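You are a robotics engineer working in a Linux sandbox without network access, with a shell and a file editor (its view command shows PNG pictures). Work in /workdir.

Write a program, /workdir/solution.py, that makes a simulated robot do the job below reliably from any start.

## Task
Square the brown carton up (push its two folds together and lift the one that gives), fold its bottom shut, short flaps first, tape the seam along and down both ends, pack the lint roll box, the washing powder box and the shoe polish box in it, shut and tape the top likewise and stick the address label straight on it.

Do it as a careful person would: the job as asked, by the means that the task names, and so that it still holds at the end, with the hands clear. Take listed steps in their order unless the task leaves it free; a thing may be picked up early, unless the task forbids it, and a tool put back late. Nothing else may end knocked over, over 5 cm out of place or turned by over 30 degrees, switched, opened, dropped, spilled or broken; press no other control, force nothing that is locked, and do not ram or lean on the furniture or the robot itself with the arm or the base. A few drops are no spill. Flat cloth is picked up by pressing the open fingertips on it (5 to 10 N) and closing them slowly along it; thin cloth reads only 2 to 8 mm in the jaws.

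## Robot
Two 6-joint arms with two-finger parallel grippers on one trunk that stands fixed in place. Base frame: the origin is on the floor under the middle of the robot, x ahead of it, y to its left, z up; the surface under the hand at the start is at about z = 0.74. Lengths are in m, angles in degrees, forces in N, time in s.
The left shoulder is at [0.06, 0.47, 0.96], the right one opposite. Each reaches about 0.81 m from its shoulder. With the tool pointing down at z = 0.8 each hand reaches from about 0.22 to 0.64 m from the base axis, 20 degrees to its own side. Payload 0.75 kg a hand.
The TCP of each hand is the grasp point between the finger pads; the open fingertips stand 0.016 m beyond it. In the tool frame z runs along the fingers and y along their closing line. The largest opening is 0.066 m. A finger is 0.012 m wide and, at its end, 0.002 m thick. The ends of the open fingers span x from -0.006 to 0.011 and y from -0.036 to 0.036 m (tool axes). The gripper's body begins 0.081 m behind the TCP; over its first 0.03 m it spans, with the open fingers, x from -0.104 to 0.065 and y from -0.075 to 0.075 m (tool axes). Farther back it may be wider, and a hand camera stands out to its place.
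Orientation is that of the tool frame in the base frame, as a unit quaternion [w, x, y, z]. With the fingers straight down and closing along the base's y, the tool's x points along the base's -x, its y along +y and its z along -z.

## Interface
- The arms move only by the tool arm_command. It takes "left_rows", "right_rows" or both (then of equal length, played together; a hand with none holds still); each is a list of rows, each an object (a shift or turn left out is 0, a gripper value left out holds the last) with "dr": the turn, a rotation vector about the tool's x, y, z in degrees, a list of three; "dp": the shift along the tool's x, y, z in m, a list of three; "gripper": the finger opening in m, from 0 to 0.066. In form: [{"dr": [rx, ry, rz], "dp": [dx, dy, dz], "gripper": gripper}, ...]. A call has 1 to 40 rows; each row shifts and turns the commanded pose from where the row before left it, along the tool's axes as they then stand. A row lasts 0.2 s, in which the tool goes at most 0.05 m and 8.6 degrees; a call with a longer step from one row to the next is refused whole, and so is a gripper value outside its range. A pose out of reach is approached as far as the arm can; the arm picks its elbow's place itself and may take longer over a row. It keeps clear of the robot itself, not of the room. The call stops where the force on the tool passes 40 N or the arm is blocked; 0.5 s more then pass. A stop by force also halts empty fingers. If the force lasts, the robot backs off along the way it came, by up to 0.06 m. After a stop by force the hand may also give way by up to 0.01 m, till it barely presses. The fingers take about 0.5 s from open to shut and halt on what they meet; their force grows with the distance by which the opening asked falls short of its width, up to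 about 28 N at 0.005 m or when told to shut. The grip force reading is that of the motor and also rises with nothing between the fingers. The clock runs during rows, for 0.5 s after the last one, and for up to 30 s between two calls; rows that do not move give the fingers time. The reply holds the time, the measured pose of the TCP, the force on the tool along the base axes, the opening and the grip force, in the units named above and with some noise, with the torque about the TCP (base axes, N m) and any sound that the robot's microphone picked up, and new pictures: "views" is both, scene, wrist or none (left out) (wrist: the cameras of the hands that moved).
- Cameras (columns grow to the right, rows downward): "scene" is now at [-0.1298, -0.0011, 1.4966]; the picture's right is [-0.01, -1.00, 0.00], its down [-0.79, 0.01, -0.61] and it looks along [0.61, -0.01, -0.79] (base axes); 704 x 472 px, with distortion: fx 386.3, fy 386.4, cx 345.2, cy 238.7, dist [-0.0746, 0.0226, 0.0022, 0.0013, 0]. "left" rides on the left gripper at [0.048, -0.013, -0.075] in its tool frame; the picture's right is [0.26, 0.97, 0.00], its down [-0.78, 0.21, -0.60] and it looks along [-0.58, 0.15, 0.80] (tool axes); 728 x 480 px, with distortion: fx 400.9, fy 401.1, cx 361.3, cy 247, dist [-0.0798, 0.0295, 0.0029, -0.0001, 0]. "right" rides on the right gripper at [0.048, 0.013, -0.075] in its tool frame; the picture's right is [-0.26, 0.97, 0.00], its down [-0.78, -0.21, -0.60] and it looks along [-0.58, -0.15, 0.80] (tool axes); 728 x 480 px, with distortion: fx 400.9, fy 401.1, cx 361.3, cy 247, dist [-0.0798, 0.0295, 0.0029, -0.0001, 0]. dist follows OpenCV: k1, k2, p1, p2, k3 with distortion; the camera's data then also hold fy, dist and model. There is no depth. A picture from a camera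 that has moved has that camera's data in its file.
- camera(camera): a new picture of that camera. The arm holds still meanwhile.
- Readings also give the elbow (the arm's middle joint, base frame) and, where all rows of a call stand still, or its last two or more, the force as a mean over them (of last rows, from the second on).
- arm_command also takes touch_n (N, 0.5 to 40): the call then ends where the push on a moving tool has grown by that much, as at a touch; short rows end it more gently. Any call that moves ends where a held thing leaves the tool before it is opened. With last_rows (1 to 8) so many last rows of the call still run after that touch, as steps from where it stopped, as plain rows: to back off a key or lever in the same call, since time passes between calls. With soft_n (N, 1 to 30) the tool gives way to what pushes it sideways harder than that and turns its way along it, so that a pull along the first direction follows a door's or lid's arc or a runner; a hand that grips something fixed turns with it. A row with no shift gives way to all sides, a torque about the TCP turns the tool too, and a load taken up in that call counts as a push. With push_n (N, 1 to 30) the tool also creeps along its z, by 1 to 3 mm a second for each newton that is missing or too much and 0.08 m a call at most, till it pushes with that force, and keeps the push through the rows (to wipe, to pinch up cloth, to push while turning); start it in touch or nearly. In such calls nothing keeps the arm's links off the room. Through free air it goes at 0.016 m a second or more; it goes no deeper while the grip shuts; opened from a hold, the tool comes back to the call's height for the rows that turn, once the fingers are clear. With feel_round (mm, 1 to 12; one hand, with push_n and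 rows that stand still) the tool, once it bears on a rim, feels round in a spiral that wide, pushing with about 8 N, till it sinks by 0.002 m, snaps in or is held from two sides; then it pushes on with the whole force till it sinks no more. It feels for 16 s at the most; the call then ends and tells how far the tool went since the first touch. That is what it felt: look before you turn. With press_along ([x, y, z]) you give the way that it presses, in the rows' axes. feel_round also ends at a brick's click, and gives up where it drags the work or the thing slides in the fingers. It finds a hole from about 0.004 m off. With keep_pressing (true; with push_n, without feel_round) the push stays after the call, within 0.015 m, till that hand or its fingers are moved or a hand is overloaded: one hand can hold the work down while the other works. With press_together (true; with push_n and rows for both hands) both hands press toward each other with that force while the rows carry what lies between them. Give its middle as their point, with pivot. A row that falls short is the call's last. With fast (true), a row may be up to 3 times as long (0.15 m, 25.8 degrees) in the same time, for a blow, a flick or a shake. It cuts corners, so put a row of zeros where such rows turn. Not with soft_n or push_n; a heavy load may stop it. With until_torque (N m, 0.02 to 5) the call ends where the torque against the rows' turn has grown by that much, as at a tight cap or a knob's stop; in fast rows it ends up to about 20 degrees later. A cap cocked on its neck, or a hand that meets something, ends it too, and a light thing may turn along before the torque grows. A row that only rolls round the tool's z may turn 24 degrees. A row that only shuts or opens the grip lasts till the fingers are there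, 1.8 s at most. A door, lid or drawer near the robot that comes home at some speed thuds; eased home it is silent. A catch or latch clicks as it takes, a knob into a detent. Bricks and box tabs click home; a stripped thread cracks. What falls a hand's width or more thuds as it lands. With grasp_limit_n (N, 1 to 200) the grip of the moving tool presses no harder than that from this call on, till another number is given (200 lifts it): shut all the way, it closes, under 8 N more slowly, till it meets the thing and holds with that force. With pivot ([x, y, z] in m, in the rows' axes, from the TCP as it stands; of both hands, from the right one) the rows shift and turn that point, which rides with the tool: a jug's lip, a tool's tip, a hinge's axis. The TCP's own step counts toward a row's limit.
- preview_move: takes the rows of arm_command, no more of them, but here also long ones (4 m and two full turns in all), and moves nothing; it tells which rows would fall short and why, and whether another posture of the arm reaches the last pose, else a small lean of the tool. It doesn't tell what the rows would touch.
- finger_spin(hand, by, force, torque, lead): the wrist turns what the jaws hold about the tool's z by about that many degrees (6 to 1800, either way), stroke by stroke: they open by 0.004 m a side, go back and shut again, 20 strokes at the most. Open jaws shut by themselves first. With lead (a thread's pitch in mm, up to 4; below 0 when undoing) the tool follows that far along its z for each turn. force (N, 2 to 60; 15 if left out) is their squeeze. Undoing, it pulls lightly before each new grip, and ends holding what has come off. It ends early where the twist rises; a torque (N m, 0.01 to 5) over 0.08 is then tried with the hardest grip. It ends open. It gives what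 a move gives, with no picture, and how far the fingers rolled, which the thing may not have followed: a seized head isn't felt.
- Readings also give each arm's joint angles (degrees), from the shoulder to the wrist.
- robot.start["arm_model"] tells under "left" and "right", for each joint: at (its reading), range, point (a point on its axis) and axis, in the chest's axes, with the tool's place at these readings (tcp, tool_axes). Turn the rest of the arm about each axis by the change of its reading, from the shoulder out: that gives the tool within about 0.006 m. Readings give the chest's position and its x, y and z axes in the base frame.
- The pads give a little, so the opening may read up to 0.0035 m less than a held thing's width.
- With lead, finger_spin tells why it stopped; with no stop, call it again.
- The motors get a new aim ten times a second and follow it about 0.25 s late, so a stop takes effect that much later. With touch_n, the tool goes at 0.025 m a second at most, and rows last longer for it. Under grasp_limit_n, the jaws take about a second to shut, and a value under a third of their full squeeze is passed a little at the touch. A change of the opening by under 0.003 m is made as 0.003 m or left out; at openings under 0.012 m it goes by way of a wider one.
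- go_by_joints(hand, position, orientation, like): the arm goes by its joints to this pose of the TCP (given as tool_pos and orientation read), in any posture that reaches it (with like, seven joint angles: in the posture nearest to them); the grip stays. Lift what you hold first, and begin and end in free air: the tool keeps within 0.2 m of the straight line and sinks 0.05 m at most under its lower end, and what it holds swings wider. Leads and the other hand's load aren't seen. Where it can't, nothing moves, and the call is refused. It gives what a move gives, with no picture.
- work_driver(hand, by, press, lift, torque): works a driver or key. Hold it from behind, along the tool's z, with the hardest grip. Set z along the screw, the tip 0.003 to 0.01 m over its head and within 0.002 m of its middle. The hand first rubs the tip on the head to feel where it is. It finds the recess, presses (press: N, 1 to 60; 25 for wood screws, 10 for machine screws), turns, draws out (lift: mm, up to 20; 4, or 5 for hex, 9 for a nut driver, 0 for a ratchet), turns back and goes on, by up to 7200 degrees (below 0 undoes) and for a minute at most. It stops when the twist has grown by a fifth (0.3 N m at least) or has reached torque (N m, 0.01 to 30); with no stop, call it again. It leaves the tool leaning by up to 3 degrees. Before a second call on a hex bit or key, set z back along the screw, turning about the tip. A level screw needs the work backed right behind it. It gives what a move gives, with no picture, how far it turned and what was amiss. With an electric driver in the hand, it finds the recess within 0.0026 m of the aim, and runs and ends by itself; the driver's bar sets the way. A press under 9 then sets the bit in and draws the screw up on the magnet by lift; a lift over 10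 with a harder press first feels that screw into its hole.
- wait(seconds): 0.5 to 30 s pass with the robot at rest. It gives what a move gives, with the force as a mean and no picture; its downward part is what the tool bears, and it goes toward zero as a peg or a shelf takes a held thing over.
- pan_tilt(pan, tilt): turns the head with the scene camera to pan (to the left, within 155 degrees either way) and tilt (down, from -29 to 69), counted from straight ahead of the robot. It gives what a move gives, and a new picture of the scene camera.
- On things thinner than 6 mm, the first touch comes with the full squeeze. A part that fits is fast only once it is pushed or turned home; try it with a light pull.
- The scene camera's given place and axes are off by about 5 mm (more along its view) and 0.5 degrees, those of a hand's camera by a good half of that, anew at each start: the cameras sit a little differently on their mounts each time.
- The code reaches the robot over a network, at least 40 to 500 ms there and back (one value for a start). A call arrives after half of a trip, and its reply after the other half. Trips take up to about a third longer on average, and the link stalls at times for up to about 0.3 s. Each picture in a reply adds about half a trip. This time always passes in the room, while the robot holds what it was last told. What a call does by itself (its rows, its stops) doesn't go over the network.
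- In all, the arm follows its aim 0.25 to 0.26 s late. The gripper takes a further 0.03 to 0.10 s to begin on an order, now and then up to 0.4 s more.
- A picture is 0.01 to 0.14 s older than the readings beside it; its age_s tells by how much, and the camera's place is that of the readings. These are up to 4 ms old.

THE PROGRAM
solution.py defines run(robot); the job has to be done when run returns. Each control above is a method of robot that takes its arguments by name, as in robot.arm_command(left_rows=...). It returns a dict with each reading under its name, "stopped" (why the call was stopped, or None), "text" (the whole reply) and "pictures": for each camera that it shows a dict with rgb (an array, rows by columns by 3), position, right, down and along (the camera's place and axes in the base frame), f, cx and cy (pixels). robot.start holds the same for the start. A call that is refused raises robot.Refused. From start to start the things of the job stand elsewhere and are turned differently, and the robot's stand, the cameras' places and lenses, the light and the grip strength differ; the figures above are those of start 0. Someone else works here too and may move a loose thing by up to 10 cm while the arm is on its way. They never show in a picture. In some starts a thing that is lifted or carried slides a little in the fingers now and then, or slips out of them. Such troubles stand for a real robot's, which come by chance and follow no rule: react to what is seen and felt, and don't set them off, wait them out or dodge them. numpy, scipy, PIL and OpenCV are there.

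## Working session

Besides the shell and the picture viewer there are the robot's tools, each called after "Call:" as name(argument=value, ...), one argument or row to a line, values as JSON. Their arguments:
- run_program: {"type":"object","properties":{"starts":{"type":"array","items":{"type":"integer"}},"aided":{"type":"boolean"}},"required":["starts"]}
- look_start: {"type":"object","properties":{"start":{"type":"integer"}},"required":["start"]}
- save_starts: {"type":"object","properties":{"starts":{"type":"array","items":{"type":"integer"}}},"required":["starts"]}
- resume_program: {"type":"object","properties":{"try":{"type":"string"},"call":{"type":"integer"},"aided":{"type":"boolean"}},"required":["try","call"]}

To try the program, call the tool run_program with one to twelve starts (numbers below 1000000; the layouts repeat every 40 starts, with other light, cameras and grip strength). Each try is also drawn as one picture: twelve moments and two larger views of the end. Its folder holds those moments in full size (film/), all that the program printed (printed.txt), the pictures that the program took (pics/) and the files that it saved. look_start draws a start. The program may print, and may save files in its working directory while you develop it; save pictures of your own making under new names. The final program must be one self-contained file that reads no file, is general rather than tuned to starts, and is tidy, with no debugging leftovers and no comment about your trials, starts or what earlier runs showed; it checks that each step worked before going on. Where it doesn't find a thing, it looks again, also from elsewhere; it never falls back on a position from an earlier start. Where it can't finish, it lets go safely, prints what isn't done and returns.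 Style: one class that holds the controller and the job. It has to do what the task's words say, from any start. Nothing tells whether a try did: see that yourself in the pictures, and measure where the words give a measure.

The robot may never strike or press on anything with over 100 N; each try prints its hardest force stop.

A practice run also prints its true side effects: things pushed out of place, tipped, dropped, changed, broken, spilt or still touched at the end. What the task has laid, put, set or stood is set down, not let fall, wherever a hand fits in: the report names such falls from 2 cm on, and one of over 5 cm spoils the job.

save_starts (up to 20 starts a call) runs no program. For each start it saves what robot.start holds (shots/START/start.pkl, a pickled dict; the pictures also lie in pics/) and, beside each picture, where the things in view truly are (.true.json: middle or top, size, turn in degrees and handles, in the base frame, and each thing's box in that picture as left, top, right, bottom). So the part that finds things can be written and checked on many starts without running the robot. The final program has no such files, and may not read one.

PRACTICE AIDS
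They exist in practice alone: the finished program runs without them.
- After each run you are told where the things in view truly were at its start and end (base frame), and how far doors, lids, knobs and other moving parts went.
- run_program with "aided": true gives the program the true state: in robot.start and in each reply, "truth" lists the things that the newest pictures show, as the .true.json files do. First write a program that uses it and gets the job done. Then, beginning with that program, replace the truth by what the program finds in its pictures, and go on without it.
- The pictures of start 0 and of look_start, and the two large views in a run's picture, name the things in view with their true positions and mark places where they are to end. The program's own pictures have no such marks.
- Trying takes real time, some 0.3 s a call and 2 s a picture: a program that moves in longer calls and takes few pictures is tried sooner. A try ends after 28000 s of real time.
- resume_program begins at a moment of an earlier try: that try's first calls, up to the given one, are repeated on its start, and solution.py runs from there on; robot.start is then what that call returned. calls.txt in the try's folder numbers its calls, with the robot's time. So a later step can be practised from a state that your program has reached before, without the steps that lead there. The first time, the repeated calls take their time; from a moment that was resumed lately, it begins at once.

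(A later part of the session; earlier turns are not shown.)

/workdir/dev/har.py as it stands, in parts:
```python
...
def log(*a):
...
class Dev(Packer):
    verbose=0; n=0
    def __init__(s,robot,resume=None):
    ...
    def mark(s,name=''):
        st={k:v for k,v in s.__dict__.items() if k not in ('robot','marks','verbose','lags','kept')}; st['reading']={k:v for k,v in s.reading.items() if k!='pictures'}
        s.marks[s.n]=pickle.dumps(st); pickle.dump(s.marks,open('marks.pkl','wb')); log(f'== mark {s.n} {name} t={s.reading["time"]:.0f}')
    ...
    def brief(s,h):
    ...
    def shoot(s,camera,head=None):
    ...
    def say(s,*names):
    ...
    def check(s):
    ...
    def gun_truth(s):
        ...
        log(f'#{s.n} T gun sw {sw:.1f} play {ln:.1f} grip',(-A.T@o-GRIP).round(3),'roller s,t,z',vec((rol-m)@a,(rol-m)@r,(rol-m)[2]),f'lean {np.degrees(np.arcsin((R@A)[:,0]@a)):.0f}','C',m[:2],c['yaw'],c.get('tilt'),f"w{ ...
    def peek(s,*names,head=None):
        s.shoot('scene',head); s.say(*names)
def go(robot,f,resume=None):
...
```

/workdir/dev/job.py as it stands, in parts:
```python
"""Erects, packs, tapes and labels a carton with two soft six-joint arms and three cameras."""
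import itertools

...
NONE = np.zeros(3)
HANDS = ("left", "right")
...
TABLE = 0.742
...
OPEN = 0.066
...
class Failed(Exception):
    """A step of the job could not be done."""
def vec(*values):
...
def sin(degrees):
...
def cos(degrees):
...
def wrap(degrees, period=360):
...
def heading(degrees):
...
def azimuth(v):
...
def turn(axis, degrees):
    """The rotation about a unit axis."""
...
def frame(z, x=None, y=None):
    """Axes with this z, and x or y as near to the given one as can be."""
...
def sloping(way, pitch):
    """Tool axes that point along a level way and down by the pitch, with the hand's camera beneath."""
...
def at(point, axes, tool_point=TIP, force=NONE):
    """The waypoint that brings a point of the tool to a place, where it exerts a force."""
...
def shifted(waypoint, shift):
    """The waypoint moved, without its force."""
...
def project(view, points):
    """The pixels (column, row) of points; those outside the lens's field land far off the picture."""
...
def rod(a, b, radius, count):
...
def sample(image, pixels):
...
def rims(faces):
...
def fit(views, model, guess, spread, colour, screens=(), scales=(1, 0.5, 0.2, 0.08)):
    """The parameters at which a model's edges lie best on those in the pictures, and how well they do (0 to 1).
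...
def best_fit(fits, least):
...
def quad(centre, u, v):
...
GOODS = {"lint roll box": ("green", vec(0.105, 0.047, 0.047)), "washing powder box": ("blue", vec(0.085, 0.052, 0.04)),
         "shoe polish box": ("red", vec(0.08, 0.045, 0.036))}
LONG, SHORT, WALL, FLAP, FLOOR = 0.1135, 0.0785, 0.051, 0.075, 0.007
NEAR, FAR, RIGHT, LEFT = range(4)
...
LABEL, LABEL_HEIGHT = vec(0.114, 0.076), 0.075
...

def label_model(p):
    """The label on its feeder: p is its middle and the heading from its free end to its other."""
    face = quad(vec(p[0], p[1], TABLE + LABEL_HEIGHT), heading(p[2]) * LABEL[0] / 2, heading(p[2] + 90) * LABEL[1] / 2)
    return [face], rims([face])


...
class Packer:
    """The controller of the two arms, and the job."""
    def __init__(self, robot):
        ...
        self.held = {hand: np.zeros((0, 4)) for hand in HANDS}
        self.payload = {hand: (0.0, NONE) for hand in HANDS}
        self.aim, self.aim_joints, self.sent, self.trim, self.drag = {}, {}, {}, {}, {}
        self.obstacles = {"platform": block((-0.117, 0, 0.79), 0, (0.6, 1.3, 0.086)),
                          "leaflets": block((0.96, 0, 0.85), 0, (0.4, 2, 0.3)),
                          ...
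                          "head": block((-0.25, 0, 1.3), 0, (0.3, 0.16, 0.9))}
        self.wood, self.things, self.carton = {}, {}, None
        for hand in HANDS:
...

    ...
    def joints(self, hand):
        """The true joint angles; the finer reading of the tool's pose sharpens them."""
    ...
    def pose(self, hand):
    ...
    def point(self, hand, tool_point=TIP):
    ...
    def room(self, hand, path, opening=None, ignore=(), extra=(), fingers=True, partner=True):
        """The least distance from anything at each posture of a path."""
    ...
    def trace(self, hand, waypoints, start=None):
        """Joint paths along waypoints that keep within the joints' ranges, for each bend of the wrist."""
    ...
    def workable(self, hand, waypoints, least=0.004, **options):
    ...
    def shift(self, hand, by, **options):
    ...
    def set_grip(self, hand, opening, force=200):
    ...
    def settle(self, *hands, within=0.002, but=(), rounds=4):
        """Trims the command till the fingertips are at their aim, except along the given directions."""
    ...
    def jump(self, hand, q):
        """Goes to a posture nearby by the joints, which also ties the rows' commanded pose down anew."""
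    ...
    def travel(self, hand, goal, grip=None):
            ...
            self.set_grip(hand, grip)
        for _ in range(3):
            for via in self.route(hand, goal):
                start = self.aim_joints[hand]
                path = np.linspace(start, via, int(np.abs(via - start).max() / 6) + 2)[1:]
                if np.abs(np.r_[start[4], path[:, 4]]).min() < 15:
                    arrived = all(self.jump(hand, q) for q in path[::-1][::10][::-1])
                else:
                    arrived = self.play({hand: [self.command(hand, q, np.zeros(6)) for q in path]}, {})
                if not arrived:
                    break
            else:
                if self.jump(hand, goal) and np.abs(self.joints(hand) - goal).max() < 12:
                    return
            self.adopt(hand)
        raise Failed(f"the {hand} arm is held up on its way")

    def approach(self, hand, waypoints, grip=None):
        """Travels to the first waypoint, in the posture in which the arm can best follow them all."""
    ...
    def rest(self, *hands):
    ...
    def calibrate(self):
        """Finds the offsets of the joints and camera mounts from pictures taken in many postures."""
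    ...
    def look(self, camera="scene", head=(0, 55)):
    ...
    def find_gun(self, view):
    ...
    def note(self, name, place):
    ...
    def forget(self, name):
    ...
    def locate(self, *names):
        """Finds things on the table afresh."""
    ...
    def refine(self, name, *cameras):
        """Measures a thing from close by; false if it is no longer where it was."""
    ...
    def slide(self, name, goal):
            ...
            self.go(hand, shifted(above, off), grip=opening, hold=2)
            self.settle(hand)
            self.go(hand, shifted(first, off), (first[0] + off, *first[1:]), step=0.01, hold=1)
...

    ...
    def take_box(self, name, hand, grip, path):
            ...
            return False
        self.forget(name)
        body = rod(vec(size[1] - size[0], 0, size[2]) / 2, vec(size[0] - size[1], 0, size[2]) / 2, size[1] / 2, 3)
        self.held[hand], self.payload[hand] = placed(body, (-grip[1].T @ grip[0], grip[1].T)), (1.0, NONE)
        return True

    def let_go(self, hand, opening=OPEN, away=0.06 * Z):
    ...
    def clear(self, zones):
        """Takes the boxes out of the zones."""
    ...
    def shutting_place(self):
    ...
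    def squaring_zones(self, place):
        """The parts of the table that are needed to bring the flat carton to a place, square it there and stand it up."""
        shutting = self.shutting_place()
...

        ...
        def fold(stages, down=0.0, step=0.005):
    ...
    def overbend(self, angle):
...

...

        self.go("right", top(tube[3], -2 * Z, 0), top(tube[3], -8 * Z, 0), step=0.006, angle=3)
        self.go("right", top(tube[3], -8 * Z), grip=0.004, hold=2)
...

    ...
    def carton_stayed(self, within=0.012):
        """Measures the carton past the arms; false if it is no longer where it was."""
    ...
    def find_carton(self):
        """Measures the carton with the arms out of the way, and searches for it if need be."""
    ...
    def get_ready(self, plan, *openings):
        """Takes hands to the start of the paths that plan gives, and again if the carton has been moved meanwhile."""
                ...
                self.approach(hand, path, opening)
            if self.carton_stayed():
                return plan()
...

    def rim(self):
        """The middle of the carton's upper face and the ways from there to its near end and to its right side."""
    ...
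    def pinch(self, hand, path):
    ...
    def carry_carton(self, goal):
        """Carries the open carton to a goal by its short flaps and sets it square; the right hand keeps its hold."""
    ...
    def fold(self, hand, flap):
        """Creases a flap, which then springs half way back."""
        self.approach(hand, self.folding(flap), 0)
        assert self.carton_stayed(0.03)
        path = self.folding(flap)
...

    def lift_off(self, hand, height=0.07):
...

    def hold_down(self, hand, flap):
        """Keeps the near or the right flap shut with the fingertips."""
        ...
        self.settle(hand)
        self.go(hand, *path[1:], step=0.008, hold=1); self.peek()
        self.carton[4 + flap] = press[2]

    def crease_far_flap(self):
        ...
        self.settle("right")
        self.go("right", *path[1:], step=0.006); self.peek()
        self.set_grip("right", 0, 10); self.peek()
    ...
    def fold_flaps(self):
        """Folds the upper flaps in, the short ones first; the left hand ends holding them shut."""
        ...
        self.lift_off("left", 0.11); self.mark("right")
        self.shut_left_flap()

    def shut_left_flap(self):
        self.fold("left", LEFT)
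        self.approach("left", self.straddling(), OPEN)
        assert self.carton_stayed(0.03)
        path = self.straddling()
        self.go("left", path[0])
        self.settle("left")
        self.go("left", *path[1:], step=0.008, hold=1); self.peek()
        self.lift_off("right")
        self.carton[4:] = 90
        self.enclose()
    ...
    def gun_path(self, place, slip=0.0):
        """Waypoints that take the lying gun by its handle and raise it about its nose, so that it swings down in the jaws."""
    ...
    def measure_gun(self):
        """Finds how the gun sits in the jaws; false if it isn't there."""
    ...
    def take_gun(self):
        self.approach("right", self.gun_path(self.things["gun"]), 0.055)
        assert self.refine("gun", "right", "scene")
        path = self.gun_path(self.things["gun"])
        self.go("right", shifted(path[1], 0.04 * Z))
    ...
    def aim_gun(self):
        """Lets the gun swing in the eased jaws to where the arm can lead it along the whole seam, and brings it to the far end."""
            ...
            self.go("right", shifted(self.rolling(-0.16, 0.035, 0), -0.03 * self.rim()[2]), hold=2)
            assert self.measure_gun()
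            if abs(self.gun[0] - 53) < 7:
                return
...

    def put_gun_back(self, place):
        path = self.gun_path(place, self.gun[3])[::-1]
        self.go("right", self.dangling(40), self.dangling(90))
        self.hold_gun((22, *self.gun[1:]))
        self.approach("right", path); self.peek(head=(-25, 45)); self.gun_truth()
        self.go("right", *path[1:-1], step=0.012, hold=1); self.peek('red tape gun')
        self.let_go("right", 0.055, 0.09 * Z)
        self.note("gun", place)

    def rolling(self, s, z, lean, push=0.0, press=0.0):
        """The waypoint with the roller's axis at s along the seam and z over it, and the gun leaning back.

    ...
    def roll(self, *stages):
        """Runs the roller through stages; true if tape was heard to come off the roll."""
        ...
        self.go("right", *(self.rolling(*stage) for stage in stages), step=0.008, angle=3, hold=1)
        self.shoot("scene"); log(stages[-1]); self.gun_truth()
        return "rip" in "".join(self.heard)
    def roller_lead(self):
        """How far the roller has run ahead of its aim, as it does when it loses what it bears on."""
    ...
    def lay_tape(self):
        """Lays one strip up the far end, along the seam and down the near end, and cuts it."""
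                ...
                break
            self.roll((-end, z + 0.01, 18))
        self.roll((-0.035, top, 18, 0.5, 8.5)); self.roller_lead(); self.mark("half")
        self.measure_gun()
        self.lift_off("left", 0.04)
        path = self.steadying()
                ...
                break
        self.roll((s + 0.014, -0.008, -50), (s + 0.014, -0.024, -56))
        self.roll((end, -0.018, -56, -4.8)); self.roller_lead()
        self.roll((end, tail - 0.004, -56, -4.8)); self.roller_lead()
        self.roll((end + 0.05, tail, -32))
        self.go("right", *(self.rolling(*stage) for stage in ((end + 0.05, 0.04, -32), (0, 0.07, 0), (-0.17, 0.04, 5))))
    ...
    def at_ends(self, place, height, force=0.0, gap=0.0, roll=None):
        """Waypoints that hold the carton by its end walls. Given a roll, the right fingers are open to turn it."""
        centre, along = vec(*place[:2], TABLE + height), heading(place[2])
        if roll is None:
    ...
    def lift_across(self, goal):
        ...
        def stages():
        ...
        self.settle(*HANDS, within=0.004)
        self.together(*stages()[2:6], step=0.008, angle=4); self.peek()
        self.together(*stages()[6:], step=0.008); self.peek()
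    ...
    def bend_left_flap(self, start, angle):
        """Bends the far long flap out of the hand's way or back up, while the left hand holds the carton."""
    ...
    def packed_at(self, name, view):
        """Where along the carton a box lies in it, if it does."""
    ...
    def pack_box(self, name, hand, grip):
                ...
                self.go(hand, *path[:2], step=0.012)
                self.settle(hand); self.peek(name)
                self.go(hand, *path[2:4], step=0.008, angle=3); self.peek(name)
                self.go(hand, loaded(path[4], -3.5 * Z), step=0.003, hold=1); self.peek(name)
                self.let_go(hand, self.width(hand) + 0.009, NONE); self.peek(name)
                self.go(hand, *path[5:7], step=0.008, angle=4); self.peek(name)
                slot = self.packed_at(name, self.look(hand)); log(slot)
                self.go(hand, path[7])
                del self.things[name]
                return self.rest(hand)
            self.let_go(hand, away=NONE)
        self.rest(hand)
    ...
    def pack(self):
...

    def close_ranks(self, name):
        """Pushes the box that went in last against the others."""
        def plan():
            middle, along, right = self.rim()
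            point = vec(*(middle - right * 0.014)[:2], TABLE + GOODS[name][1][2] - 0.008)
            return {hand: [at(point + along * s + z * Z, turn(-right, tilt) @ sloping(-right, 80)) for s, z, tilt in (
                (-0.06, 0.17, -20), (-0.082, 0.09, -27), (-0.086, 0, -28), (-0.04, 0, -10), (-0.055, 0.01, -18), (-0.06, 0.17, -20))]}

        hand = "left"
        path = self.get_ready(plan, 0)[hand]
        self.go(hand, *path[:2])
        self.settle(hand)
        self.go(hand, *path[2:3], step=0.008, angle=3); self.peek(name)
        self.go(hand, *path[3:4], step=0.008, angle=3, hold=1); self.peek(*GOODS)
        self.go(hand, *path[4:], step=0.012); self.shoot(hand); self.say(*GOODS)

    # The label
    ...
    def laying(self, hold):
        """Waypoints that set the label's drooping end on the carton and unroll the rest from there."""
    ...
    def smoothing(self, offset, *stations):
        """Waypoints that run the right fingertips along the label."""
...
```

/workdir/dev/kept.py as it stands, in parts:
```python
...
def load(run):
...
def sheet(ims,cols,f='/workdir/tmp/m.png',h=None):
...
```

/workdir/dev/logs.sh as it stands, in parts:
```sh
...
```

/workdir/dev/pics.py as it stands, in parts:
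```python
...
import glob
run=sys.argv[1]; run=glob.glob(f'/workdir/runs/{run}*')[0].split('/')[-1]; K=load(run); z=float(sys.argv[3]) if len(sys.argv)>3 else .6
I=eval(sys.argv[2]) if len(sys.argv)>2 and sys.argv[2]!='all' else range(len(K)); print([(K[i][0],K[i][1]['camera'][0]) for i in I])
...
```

```bash
cd /workdir && cat > solution.py <<'EOF'
import sys; sys.path.insert(0,'/workdir/dev')
from har import *
def f(d):
    def pk():
        d.shoot('scene',(0,55)); t=d.truth['address label']; m,a,r=d.rim(); c=t['centre']-m; log(d.brief('left').split(' q')[0][22:],vec(c@a,c@r,c[2]),t['yaw'],t['tilt'],t['foot_top_z'],d.truth['brown carton']['centre'])
    hold=(0,18,-90 if d.pose('left')[1][2,1]<0 else 90)
    hold=max([(0,18,90),(0,18,-90)],key=lambda h:d.laying(h)[0][1][2,1]*d.pose('left')[1][2,1])
    d.approach('right',d.smoothing(0,.05,-.055),0)
    P=d.laying(hold); d.approach('left',[shifted(P[0],.04*Z)]+P); d.go('left',P[0]); d.settle('left'); d.mark('over'); pk()
    for w in P[1:]: d.go('left',w,step=.005,hold=1); pk()
    S=d.smoothing(0,.05,-.01); d.go('right',*S[1:4],step=.008); pk(); d.mark('pressed')
    d.set_grip('left',.012); pk(); d.shift('left',.05*d.rim()[1]+.008*Z,step=.005); pk(); d.rest('left')
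    d.go('right',*d.smoothing(0,-.01,-.055)[3:],step=.008); pk(); d.mark('stuck')
    m,a,r=d.rim(); d.rest('right'); d.approach('left',[at(m+.16*a+.05*Z,sloping(-a,65))],OPEN); d.shoot('left')
def run(robot): go(robot,f,('128_start0',835))
EOF
cat > dev/crop.py <<'EOF'
from off import *
import glob
run=sys.argv[1]; run=glob.glob(f'/workdir/runs/{run}*')[0].split('/')[-1]; K=load(run); z=float(sys.argv[3]) if len(sys.argv)>3 else 2
I=eval(sys.argv[2]) if sys.argv[2]!='all' else range(len(K)); ims=[]; r=int(sys.argv[5]) if len(sys.argv)>5 else 75
for i in I:
    n,v,t,e,s=K[i] if abs(i)<len(K) and sys.argv[2][0]!='(' else min(K,key=lambda k:abs(k[0]-i))
    if v['camera']!='scene': ims.append(cv2.resize(v['rgb'],None,fx=2*r*z/480,fy=2*r*z/480,interpolation=cv2.INTER_AREA)); continue
    c=s[0] if s[0] is not None else (.38,-.08); u=np.clip(project(v,vec(c[0],c[1],.85)).astype(int),r,(704-r,472-r))
    im=cv2.resize(v['rgb'][u[1]-r:u[1]+r,u[0]-r:u[0]+r],None,fx=z,fy=z,interpolation=cv2.INTER_CUBIC); cv2.putText(im,str(n),(3,14),0,.5,(0,255,255)); ims.append(im)
sheet(ims,int(sys.argv[4]) if len(sys.argv)>4 else 5)
EOF
```

```text
(no output)
```

Call:
resume_program(
  try="128_start0",
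  call=835,
  aided=true,
)

```text
start 0: the program ran to its end; ended at 1454 s after 34 calls; force stops 0; side effects: none; picture: runs/129_start0/film.png
truly, at the start (base frame, m): brown carton middle [0.405, 0.005, 0.742], turned -90.0 degrees; lint roll box middle [0.595, 0.079, 0.763], turned 138.0 degrees; brown carton inside top [0.36, 0.005, 0.818], turned -90.0 degrees; washing powder box middle [0.629, -0.098, 0.76], turned 10.0 degrees; shoe polish box middle [0.6, -0.205, 0.758], turned -177.0 degrees; address label middle [0.55, 0.22, 0.815], turned -90.0 degrees; brown carton back bottom flap middle [0.316, -0.145, 0.751], turned to 0.0 degrees (shut 90.0, open 0.0); brown carton back wall middle [0.405, -0.145, 0.751], turned to 178.0 degrees (shut 90.0, open 0.0); brown carton left bottom flap middle [0.32, 0.04, 0.748], turned to 0.0 degrees (shut 90.0, open 0.0); brown carton front bottom flap middle [0.316, 0.005, 0.742], turned to 0.0 degrees (shut 90.0, open 0.0); brown carton back top flap middle [0.494, -0.145, 0.751], turned to 0.0 degrees (shut 90.0, open 0.0); brown carton left wall middle [0.405, 0.04, 0.748], turned to 2.0 degrees (shut 90.0, open 0.0); brown carton left top flap middle [0.49, 0.04, 0.748], turned to 0.0 degrees (shut 90.0, open 0.0); brown carton front top flap middle [0.494, 0.005, 0.742], turned to 0.0 degrees (shut 90.0, open 0.0); label feeder middle [0.576, 0.22, 0.777], turned -90.0 degrees; red tape gun middle [0.444, -0.403, 0.769], turned 5.0 degrees
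truly, at the end (base frame, m): brown carton middle [0.41, -0.052, 0.792], turned -42.0 degrees; address label middle [0.384, -0.078, 0.845], turned -131.0 degrees; brown carton left top flap middle [0.304, -0.061, 0.839], turned to 90.0 degrees (shut 90.0, open 0.0); brown carton left wall middle [0.275, -0.036, 0.792], turned to 89.4 degrees (shut 90.0, open 0.0); brown carton front top flap middle [0.384, -0.08, 0.843], turned to 90.3 degrees (shut 90.0, open 0.0); brown carton back top flap middle [0.334, -0.139, 0.843], turned to 90.2 degrees (shut 90.0, open 0.0); brown carton back wall middle [0.309, -0.168, 0.792], turned to 90.6 degrees (shut 90.0, open 0.0); red tape gun middle [0.439, -0.411, 0.769], turned 3.0 degrees; label feeder middle [0.576, 0.22, 0.777], turned -90.0 degrees
truly, parts that move: brown carton back bottom flap turns from 90 (shut) to 0 (open) degrees: 0 at the start, 0 to 0 on the way, 0 at the end; brown carton back wall turns from 90 (shut) to 0 (open) degrees: 178 at the start, 90.6 to 178 on the way, 90.6 at the end; brown carton left bottom flap turns from 90 (shut) to 0 (open) degrees: 0 at the start, 0 to 0 on the way, 0 at the end; brown carton front bottom flap turns from 90 (shut) to 0 (open) degrees: 0 at the start, 0 to 0 on the way, 0 at the end; brown carton back top flap turns from 90 (shut) to 0 (open) degrees: 0 at the start, 0 to 90.2 on the way, 90.2 at the end; brown carton left wall turns from 90 (shut) to 0 (open) degrees: 2 at the start, 2 to 89.4 on the way, 89.4 at the end; brown carton left top flap turns from 90 (shut) to 0 (open) degrees: 0 at the start, 0 to 90 on the way, 90 at the end; brown carton front top flap turns from 90 (shut) to 0 (open) degrees: 0 at the start, 0 to 90.3 on the way, 90.3 at the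 end
```

```bash
cd /workdir && dev/logs.sh 16 200; cd dev; python crop.py 129 '[0,1,4,5,6,7,8,9]' 2 4
```

```text
--- runs/129_start0
== mark 842 over t=1414
1] e[1 1 0] F[ 1 -2  2] w0.000 [-0.002 -0.043  0.081] -134.0 41 [0.913, 0.941] [0.453, -0.095, 0.792]
7] e[ 1 -1  2] F[-1  4  2] w0.000 [ 0.005 -0.041  0.063] -134.0 50 [0.879, 0.938] [0.453, -0.095, 0.792]
7] e[ 1 -3  9] F[ 1 -2 -4] w0.000 [ 0.002 -0.04   0.029] -134.0 9 [0.858, 0.892] [0.453, -0.095, 0.792]
6] e[ 1 -2  8] F[-1  0 -4] w0.000 [ 0.001 -0.039  0.007] -134.0 1 [0.844, 0.862] [0.453, -0.095, 0.792]
5] e[ 0 -1 -1] F[-3  4  3] w0.000 [ 0.001 -0.039  0.007] -134.0 0 [0.844, 0.862] [0.453, -0.095, 0.792]
5] e[ 0 -1 -1] F[-5  9  4] w0.000 [ 0.001 -0.039  0.007] -134.0 0 [0.844, 0.862] [0.453, -0.095, 0.792]
== mark 853 pressed t=1426
5] e[ 1 -1 -1] F[-1  1  2] w0.012 [ 0.021 -0.039  0.007] -133.0 7 [0.844, 0.861] [0.453, -0.095, 0.792]
5] e[-1 -3  7] F[ 3 -7 -4] w0.012 [ 0.023 -0.04  -0.   ] -133.0 2 [0.844, 0.847] [0.453, -0.095, 0.792]
e[2 0 1] F[4 0 0] w0.012 [ 0.062 -0.04  -0.001] -131.0 0 [0.844, 0.845] [0.453, -0.095, 0.792]
== mark 861 stuck t=1441
```

View /workdir/tmp/m.png

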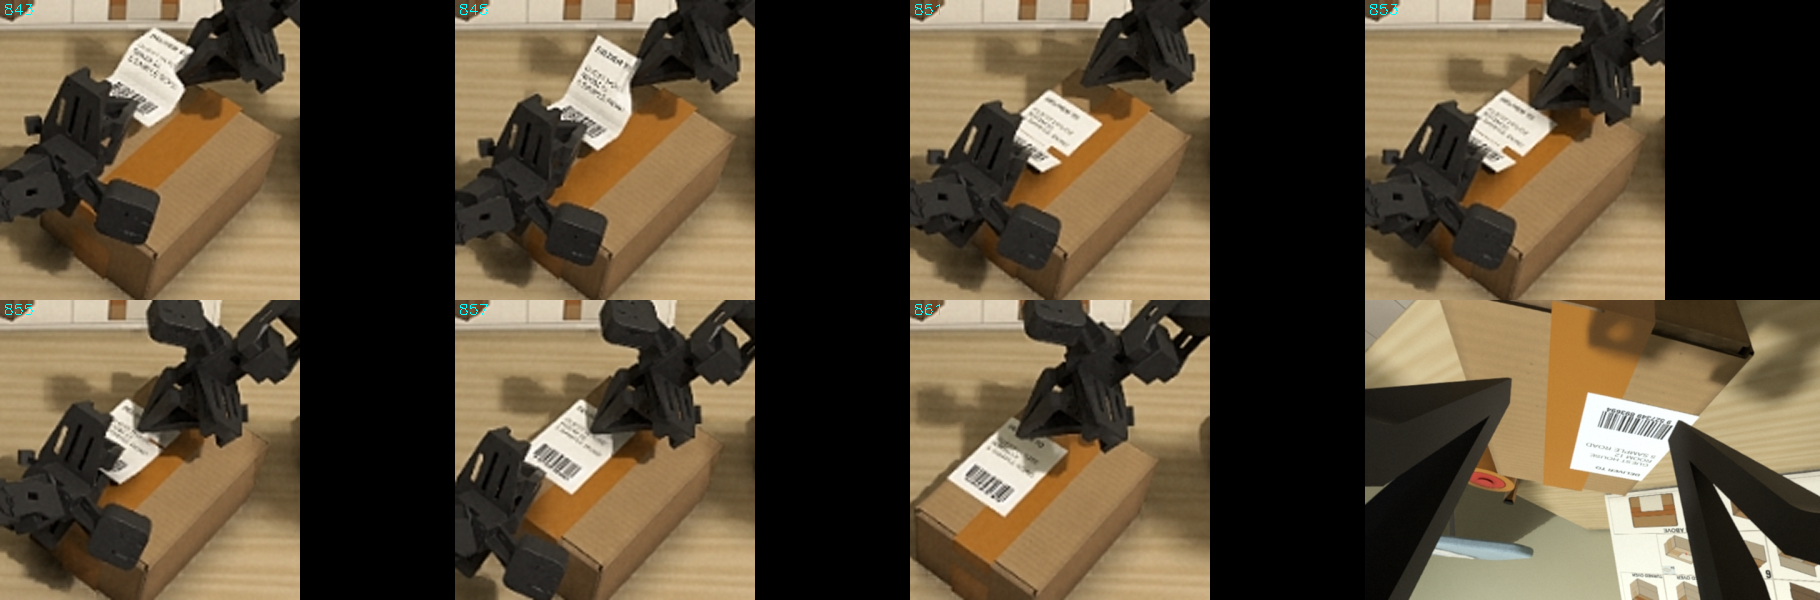

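```bash
cd /workdir && cat > tmp/p8.py <<'EOF'
import sys; sys.path.insert(0,'/workdir/dev')
from off import *
k=state('126_start0',795); m,a,r=k.rim(); np.set_printoptions(precision=2)
def prof(v,P):
    T=np.arange(-.06,.061,.015); C=np.array([sample(cv2.blur(v['colour'],(3,3)),project(v,P+r*t)) for t in T]); return C
for run,i,name,P in (('127_start0',2,'N',[m+a*LONG-Z*z for z in (.012,.03)]),('127_start0',3,'F',[m-a*LONG-Z*z for z in (.03,)]),('127_start0',3,'top',[m]),('126_start0',-1,'top scene',[m]),('126_start0',-1,'N scene',[m+a*LONG-Z*z for z in (.012,.07)])):
    v=getview(run,i)[0]; C=prof(v,np.array(P))
    for j in range(len(P)): print(name,C[:,j,0]+C[:,j,1])
v=getview('127_start0',2)[0]; C=prof(v,np.array([m+a*LONG-Z*z for z in np.arange(0,.1,.005)])); print((C[4,:,0]+C[4,:,1]))
EOF
python tmp/p8.py; sed -n '/def square_up/,$p' src/g_square.py
```

```text
N [0.27 0.29 0.28 0.86 0.82 0.8  0.27 0.28 0.2 ]
N [0.33 0.32 0.33 0.33 0.33 0.34 0.31 0.29 0.11]
F [0.42 0.43 0.48 0.85 0.83 0.84 0.42 0.43 0.35]
top [0.14 0.14 0.14 0.98 0.9  0.95 0.15 0.16 0.15]
top scene [0.17 0.17 0.18 0.86 0.9  0.88 0.22 0.17 0.17]
N scene [0.29 0.29 0.33 0.88 0.79 0.7  0.32 0.31 0.28]
N scene [0.34 0.35 0.41 0.64 0.64 0.6  0.39 0.34 0.34]
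[0.71 0.78 0.8  0.83 0.74 0.33 0.33 0.31 0.34 0.38 0.81 0.84 0.84 0.8  0.77 0.78 0.7  0.74 0.71 0.71]
    def square_up(self):
        for push in (18, 18, 22, 22, 25):
            self.make_room()
            if self.open_up(push):
                break
            self.rest(*HANDS)
            self.locate("flat", *GOODS)
        else:
            raise Failed("the carton stays flat")
        self.forget("flat")
        self.fit_tube()
        self.overbend(128)
        self.rest(*HANDS)
        if abs(self.fit_tube()[3] - 90) > 15:
            raise Failed("the carton doesn't stay square")

    def standing_path(self, tube):
        """The right hand's waypoints that lift the carton by its upper bottom flap and stand it on its top flaps."""
        along, ahead = heading(tube[2]), heading(tube[2] - 90)
        first = vec(*tube[:2], TABLE + 0.003) + 0.153 * (Z * sin(tube[3]) - along * cos(tube[3])) - 0.104 * ahead
        last = vec(*STANDING[:2], 0) + SHORT * heading(STANDING[2] - 100)

        def hold(point, yaw, pitch):
            return at(point, turn(Z, yaw - 90) @ turn(Y, pitch) @ frame(X, x=-Y), NONE)

        path = [hold(first - 0.07 * ahead + 0.03 * Z, tube[2], 35), hold(first, tube[2], 35)]
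        for share, pitch, z in ((0.06, 50, 0.23), (0.23, 70, 0.28), (0.5, 88, 0.285), (0.9, 100, 0.26), (1, 98, 0.236),
                                (1, 92, 0.229), (1, 85, 0.285)):
            point = first + (last - first) * share
            path.append(hold(vec(*point[:2], TABLE + z), tube[2] + (STANDING[2] - tube[2]) * share, pitch))
        return path

    def stand_up(self):
        path = self.standing_path(self.things["tube"])
        self.approach("right", path, OPEN)
        self.pinch("right", path[:2])
        self.go("right", *path[2:-1], step=0.012, angle=4, hold=1)
        self.set_grip("right", 0.05)
        self.go("right", path[-1])
        self.stand(STANDING, 0)
        self.carton[3] = -12
        self.find_carton()
```

```bash
cd /workdir && cat > src/k_label.py <<'EOF'

    # The label

    def at_label(self, middle, yaw, hold, lift=0.0, back=0.0, pitch=None):
        """The waypoint that pinches the free end of a label; hold is the hand's skew, pitch and spin."""
        way = heading(yaw + hold[0])
        return at(middle - 0.04 * heading(yaw) + lift * Z - back * way, sloping(way, pitch or hold[1]) @ turn(Z, hold[2]))

    def peeling(self, hold):
        place = self.things["label"]
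        return [self.at_label(vec(*place[:2], TABLE + LABEL_HEIGHT), place[2], hold, *stage)
                for stage in ((0.05, 0.03), (0.006, 0.03), (0, 0), (0.05, -0.005), (0.12, 0))]

    def label_place(self):
        """Where the label belongs: along the seam, toward its left."""
        middle, _, right = self.rim()
        return middle - 0.026 * right, self.carton[2] + 180

    def laying(self, hold, slip=NONE):
        """Waypoints that set the label's drooping end on the carton and unroll the rest from there."""
        middle, yaw = self.label_place()
        middle = middle - turn(Z, yaw) @ vec(0.04 + slip[0], slip[1], 0) + 0.04 * heading(yaw - slip[2])
        return [self.at_label(middle, yaw - slip[2], hold, *stage) for stage in (
            (0.11, -0.013, 12), (0.07, -0.013, 12), (0.043, -0.013, 12), (0.03, -0.007, 18), (0.018, -0.002, 24), (0.008, 0, 26))]

    def take_label(self):
        """Peels the label off its feeder by the free end, and tells how the hand holds it."""
        for _ in range(3):
            self.locate("label")
            holds = [(skew, pitch, spin) for skew in (0, -20, 20, -40, 40) for pitch in (18, 28, 38) for spin in (90, -90)]
            hold = next((hold for hold in holds if self.workable("left", self.peeling(hold), 0.008, ignore=["label"], opening=0.035)
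                         and self.workable("left", self.laying(hold), ignore=["carton"])), None)
            if hold is None:
                raise Failed("the label is out of reach")
            self.approach("left", self.peeling(hold), 0.035)
            if self.refine("label", "left", "scene"):
                path = self.peeling(hold)
                self.go("left", path[1])
                self.settle("left")
                self.pinch("left", path[2:3])
                self.go("left", *path[3:], step=0.006)
                self.held["left"] = rod(0.05 * Z, 0.085 * Z, 0.05, 2)
                return hold
        raise Failed("the label doesn't stay in its place")

    def label_slip(self, hold):
        """How far the held label lies along and across from where it was pinched, and how it is turned."""
        tip, yaw = self.point("left"), azimuth(self.pose("left")[1][:, 2]) - hold[0]
        slip, quality = fit([self.look()], hanging_label(tip, yaw), (0, 0, 0, 15), (0.008, 0.012, 12, 5), "white")
        log("label slip", slip, quality); self.say("address label")
        if quality < 0.15:
            raise Failed("the label is not in the fingers")
        return slip[:3]

    def dabbing(self, middle, yaw, stations):
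        """Waypoints that press the right fingertips on the label at stations along it; wiping would drag the carton."""
        spots = [at(middle + s * heading(yaw), sloping(heading(yaw + 170), 60), vec(0.011, 0, 0.016), -6 * Z) for s in stations]
        return [shifted(spots[0], 0.05 * Z)] + [waypoint for spot in spots for waypoint in (
            shifted(spot, 0.01 * Z), shifted(spot, NONE), spot, spot, shifted(spot, 0.012 * Z))]

    def label_on_carton(self):
        """The middle and heading of the label on the carton."""
        middle, yaw = self.label_place()
        view, model = self.look(), lambda p: label_model(p, middle[2] - TABLE)
        place = best_fit([fit([view], model, (*middle[:2], yaw + twist), (0.02, 0.02, 10), "white") for twist in (0, -12, 12)], 0.3)
        log("label", place, middle, yaw); self.say("address label")
        if place is None:
            raise Failed("the label is not on the carton")
        return vec(*place[:2], middle[2]), place[2]

    def stick_label(self):
        hold = self.take_label()
        self.go("left", self.get_ready(lambda: {"left": self.laying(hold)}, None)["left"][1])
        self.settle("left"); self.mark("over")
        path = self.laying(hold, self.label_slip(hold))
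        self.go("left", path[1])
        self.settle("left")
        self.go("left", *path[2:], step=0.005, hold=1)
        self.held["left"] = np.zeros((0, 4))
        path = self.dabbing(*self.label_place(), [0.025])
        self.approach("right", path, 0.035)
        self.go("right", *path[1:-1], step=0.008)
        self.set_grip("left", 0.012)
        self.shift("left", -0.06 * self.aim["left"][1][:, 2] * (1, 1, 0.3), step=0.005)
        self.go("right", path[-1], path[0])
        self.find_carton()
        for opening in (0.056, 0.018):
            path = self.dabbing(*self.label_on_carton(), np.linspace(0.052, -0.052, 10))
            self.approach("right", path, opening)
            self.settle("right")
            self.go("right", *path[1:], path[0], step=0.01)
            self.find_carton()
        middle, yaw = self.label_on_carton()
        if abs(wrap(yaw - self.carton[2], 180)) > 5 or np.any(np.abs((middle - self.rim()[0]) @ turn(Z, yaw))[:2] + LABEL / 2 > (LONG, SHORT)):
            raise Failed("the label sits askew")
EOF
cat > src/l_job.py <<'EOF'

    # The job

    def shut(self):
        self.carry_carton(self.shutting_place()); self.mark("carried")
        self.fold_flaps()

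    def fill(self):
        self.bend_left_flap(0, -80); self.mark("splayed")
        self.pack()
        self.close_ranks(); self.mark("packed")
        self.bend_left_flap(-50, -3)

    def survey(self):
        self.calibrate()
        self.locate("gun", "label", "flat", *GOODS); self.check()
        self.forget("unseen")

    def withdraw(self, hand):
        """Sets down what the hand still carries and takes it clear."""
        if hand == "right" and self.gun is not None:
            self.shift(hand, 0.1 * Z)
            self.put_gun_back()
        elif hand in self.way_back:
            self.approach(hand, self.way_back[hand])
            self.go(hand, *self.way_back[hand], step=0.008)
            self.let_go(hand)
        elif self.room(hand, [self.joints(hand)])[0] < 0.02:
            self.let_go(hand, away=NONE)
            self.shift(hand, 0.04 * (Z - self.aim[hand][1][:, 2]))
        self.rest(hand)

    def work(self):
        steps_left = [("find the things", self.survey), ("square the carton up", self.square_up), ("stand it up", self.stand_up),
                      ("fold the bottom", self.shut), ("tape the bottom", self.tape), ("turn it over", self.turn_over),
                      ("pack the boxes", self.fill), ("fold the top", self.shut), ("tape the top", self.tape),
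                      ("stick the label on", self.stick_label)]; self.skip(steps_left)
        try:
            while steps_left:
                steps_left[0][1]()
                steps_left.pop(0); self.stage()
            self.rest(*HANDS)
        except (Failed, self.robot.Refused) as trouble:
            print(f"Stopped: {trouble}. Not done: " + ", ".join(name for name, _ in steps_left)); self.trace_back()
            for hand in reversed(HANDS):
                with contextlib.suppress(Failed, self.robot.Refused):
                    self.withdraw(hand)


def run(robot):
    Packer(robot).work()
EOF
python - <<'EOF'
def sub(p,*pairs):
    p='/workdir/src/'+p; s=open(p).read()
    for a,b in zip(pairs[::2],pairs[1::2]):
        assert a in s,(p,a); s=s.replace(a,b)
    open(p,'w').write(s)
open('/workdir/dev/ed.py','w').write('''def sub(p,*pairs):
    import glob
    p=glob.glob('/workdir/src/'+p+'*')[0] if '/' not in p else '/workdir/'+p; s=open(p).read()
    for a,b in zip(pairs[::2],pairs[1::2]):
        assert a in s,(p,a); s=s.replace(a,b)
    open(p,'w').write(s)
def method(name,text):
    """replace a def (top level or method) by text"""
    import glob,re
    for p in glob.glob('/workdir/src/*.py'):
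        s=open(p).read(); m=re.search(r'^( *)def '+name+r'\\(',s,re.M)
        if not m or len(m.group(1))>4: continue
        e=re.search(r'\\n\\n+(?= {0,%d}\\S)'%len(m.group(1)),s[m.start():]); end=m.start()+e.start()+1 if e else len(s)
        open(p,'w').write(s[:m.start()]+text.strip('\\n')+'\\n'+s[end:] if text else s[:m.start()].rstrip('\\n')+'\\n'+s[end:]); return
    raise KeyError(name)
''')
import sys; sys.path.insert(0,'/workdir/dev')
from ed import *
sub('a_','import itertools','import contextlib\nimport itertools')
sub('d_','self.wood, self.things, self.carton = {}, {}, None','self.wood, self.things, self.way_back = {}, {}, {}\n        self.carton = self.height = self.lower = self.gun = None')
sub('d_','''            else:
                if self.jump(hand, goal) and np.abs(self.joints(hand) - goal).max() < 12:
                    return
''','''            else:
                self.jump(hand, goal)
                if np.abs(self.joints(hand) - goal).max() < 12:
                    return
''')
sub('f_','''        self.forget(name)
        body''','''        self.forget(name)
        self.way_back[hand] = [shifted(low, 0.06 * Z), low]
        body''','''(0.0, NONE)
        self.set_grip(hand, opening)''','''(0.0, NONE)
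        self.way_back.pop(hand, None)
        self.set_grip(hand, opening)''')
sub('c_','''def label_model(p):
    """The label on its feeder: p''','''def hanging_label(tip, yaw):
    """The label in the fingertips: p is its slip along and across, its turn and its droop."""
    def model(p):
        along, across = heading(yaw + p[2]), heading(yaw + p[2] + 90)
        start, faces = tip + turn(Z, yaw) @ vec(p[0], p[1], 0) - 0.017 * (along - 0.2 * Z), []
        for share in (0.15, 0.75, 1, 1.05):
            half = (along * cos(12 + share * p[3]) - Z * sin(12 + share * p[3])) * LABEL[0] / 8
            faces.append(quad(start + half, half, across * LABEL[1] / 2))
            start = start + 2 * half
        edges = rims(faces)
        middles = edges.mean(1)
        return faces, edges[(np.linalg.norm(middles[:, None] - middles, axis=2) < 1e-6).sum(1) == 1]
    return model


def label_model(p, height=LABEL_HEIGHT):
    """The label lying flat: p''','TABLE + LABEL_HEIGHT), heading','TABLE + height), heading')
sub('h_','assert self.carton_stayed(0.03)','self.carton_stayed(0.03)','''        self.go(hand, *path[1:], step=0.008, hold=1); self.peek()
        self.carton[4 + flap] = press[2]''','''        self.press(hand, path[1:]); self.peek()
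        self.carton[4 + flap] = press[2]''','''    def hold_down(self''','''    def press(self, hand, path):
        """Presses flaps down along a path, and makes sure that they went."""
        if not self.go(hand, *path, step=0.008, hold=1) or self.pose(hand)[0][2] > path[-1][0][2] + 0.018:
            raise Failed("a flap doesn't go down")
        log("press", (self.pose(hand)[0] - path[-1][0]) * 1000)

    def hold_down(self''','''        self.go("right", *path[1:], step=0.006); self.peek()''','''        self.press("right", path[1:]); self.peek()''',
'''        self.shut_left_flap()

    def shut_left_flap(self):
        self.fold("left", LEFT)
''','''        self.fold("left", LEFT)
        self.hold_shut()
        self.lift_off("right")

    def hold_shut(self):
''','''        self.go("left", *path[1:], step=0.008, hold=1); self.peek()
        self.lift_off("right")
''','''        self.press("left", path[1:]); self.peek()
''')
sub('j_','def close_ranks(self, name):','def close_ranks(self):','TABLE + GOODS[name][1][2] - 0.008)','TABLE + 0.031)','return {hand: [at(point + along * s','return {"left": [at(point + along * s',
'''        hand = "left"
        path = self.get_ready(plan, 0)[hand]
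        self.go(hand, *path[:2])
        self.settle(hand)
        self.go(hand, *path[2:3], step=0.008, angle=3); self.peek(name)
        self.go(hand, *path[3:4], step=0.008, angle=3, hold=1); self.peek(*GOODS)
        self.go(hand, *path[4:], step=0.012); self.shoot(hand); self.say(*GOODS)
''','''        path = self.get_ready(plan, 0)["left"]
        self.go("left", *path[:2])
        self.settle("left")
        self.go("left", *path[2:4], step=0.008, angle=3, hold=1); self.peek(*GOODS)
        self.go("left", *path[4:], step=0.012)
''','self.settle(hand); self.peek(name)','self.settle(hand)','angle=3); self.peek(name)','angle=3)','NONE); self.peek(name)','NONE)','angle=4); self.peek(name)','angle=4)',
'slot = self.packed_at(name, self.look(hand)); log(slot)','inside = self.packed_at(name, self.look(hand)) is not None; self.say(name)',
'''                del self.things[name]
                return self.rest(hand)
''','''                if inside:
                    del self.things[name]
                    return self.rest(hand)
''')
sub('i_','''        self.approach("right", self.gun_path(self.things["gun"]), 0.055)
        assert self.refine("gun", "right", "scene")
''','''        for _ in range(3):
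            self.approach("right", self.gun_path(self.things["gun"]), 0.055)
            if self.refine("gun", "right", "scene"):
                break
            self.rest("right")
            place = self.find_gun(self.look(head=(-20, 48)))
            if place is not None:
                self.note("gun", place)
        else:
            raise Failed("the tape gun is not found")
''','''            assert self.measure_gun()
''','''            if not self.measure_gun():
                raise Failed("the tape gun is not in the hand")
''','''    def put_gun_back(self, place):
        path = self.gun_path(place''','''    def put_gun_back(self):
        place = self.things["gun"]
        path = self.gun_path(place''','''self.approach("right", path); self.peek(head=(-25, 45)); self.gun_truth()''','''self.approach("right", path)''','''        self.note("gun", place)

    def rolling''','''        self.note("gun", place)
        self.gun = None

    def rolling''','self.shoot("scene"); log(stages[-1]); self.gun_truth()','self.peek_gun()','assert self.carton_stayed','self.carton_stayed',
'''            self.roll((-end, z + 0.01, 18))
''','''            self.roll((-end, z + 0.01, 18))
        else:
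            raise Failed("the roller doesn't get onto the carton")
''','; self.roller_lead()','','''        self.roll((s + 0.014, -0.008, -50), (s + 0.014, -0.024, -56))
        self.roll((end, -0.018, -56, -4.8))
        self.roll((end, tail - 0.004, -56, -4.8))
''','''        lean = next((lean for lean in (-67, -65, -63, -61) if any(self.room("right", path, ignore=["carton"]).min() > 0.01 for path in self.trace(
            "right", [self.rolling(s + 0.014, -0.024, lean), self.rolling(end, tail - 0.004, lean, -4.8)]))), -59)
        self.roll((s + 0.014, -0.008, -50), (s + 0.014, -0.024, lean))
        self.roll((end, -0.018, lean, -4.8))
        self.roll((end, tail - 0.004, lean, -4.8))
''')
open('/workdir/src/i_tape.py','a').write('''
    def tape_share(self, view, first, last, offsets):
        """The share of a line along the seam or down an end where tape shows, against the bare card on both sides."""
        right = self.rim()[2]

        def tint(offset):
            return sample(view["colour"], project(view, np.linspace(first, last, 20) + offset * right))[:, :2].sum(1)

        return np.mean(np.max([tint(offset) for offset in offsets], 0) - np.median([tint(-0.058), tint(0.058)]) > 0.18)

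    def taped(self):
        self.find_carton()
        (middle, along, _), near = self.rim(), self.look()
        self.approach("right", [at(middle - 0.22 * along + 0.05 * Z, frame(0.3 * along - Z, x=-along))], OPEN)
        shares = [self.tape_share(near, middle - 0.104 * along, middle + 0.104 * along, [offset]) for offset in (-0.005, 0.005)]
        shares += [self.tape_share(view, edge - 0.008 * Z, edge - 0.036 * Z, (-0.015, 0, 0.015))
                   for view, edge in ((near, middle + LONG * along), (self.look("right"), middle - LONG * along))]
        log("tape", np.array(shares))
        return min(shares) > 0.85

    def tape(self):
        for attempt in range(3):
            if attempt:
                self.hold_shut()
            self.take_gun()
            self.aim_gun(); self.mark("ready")
            self.lay_tape()
            self.put_gun_back()
            if self.taped():
                return
        raise Failed("the tape doesn't cover the seam and both ends")
''')
sub('dev/har.py','''    def peek(s''','''    def peek_gun(s):
        if s.spy: s.shoot('scene'); s.gun_truth()
    def skip(s,l): del l[s.until:]; del l[:s.done]
    def stage(s): s.done+=1; s.mark(f'STAGE{s.done}')
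    def trace_back(s): log(' < '.join(f.name for f in traceback.extract_tb(sys.exc_info()[2])[::-1])); s.peek(*GOODS,'address label','red tape gun'); s.mark('FAILED')
    def peek(s''',"        s.shoot('scene',head); s.say(*names)","        if s.spy: s.shoot('scene',head); s.say(*names)","verbose=0; n=0","verbose=0; n=0; done=0; until=10; spy=1","'lags','kept')","'lags','kept','until','spy')")
EOF
cat > dev/build.sh <<'EOF'
#!/bin/bash
cd /workdir; cat src/[a-z]_*.py > dev/job.py
python - <<'P'
import re
H=r'(log|self\.(peek|peek_gun|mark|say|gun_truth|check|skip|stage|trace_back))\('
o=[re.sub(r'; '+H+'.*','',l) for l in open('/workdir/dev/job.py') if not re.match(r'\s*'+H,l)]
open('/workdir/dev/final.py','w').write(''.join(o)); compile(''.join(o),'final','exec')
P
EOF
dev/build.sh; python -m pyflakes dev/final.py 2>&1 | head; grep -n ';' dev/final.py | grep -v '"""\|#' | head; cat > solution.py <<'EOF'
import sys; sys.path.insert(0,'/workdir/dev')
from har import *
def run(robot): go(robot,lambda d:d.work())
EOF
```

```text
python3.13: No module named pyflakes
```

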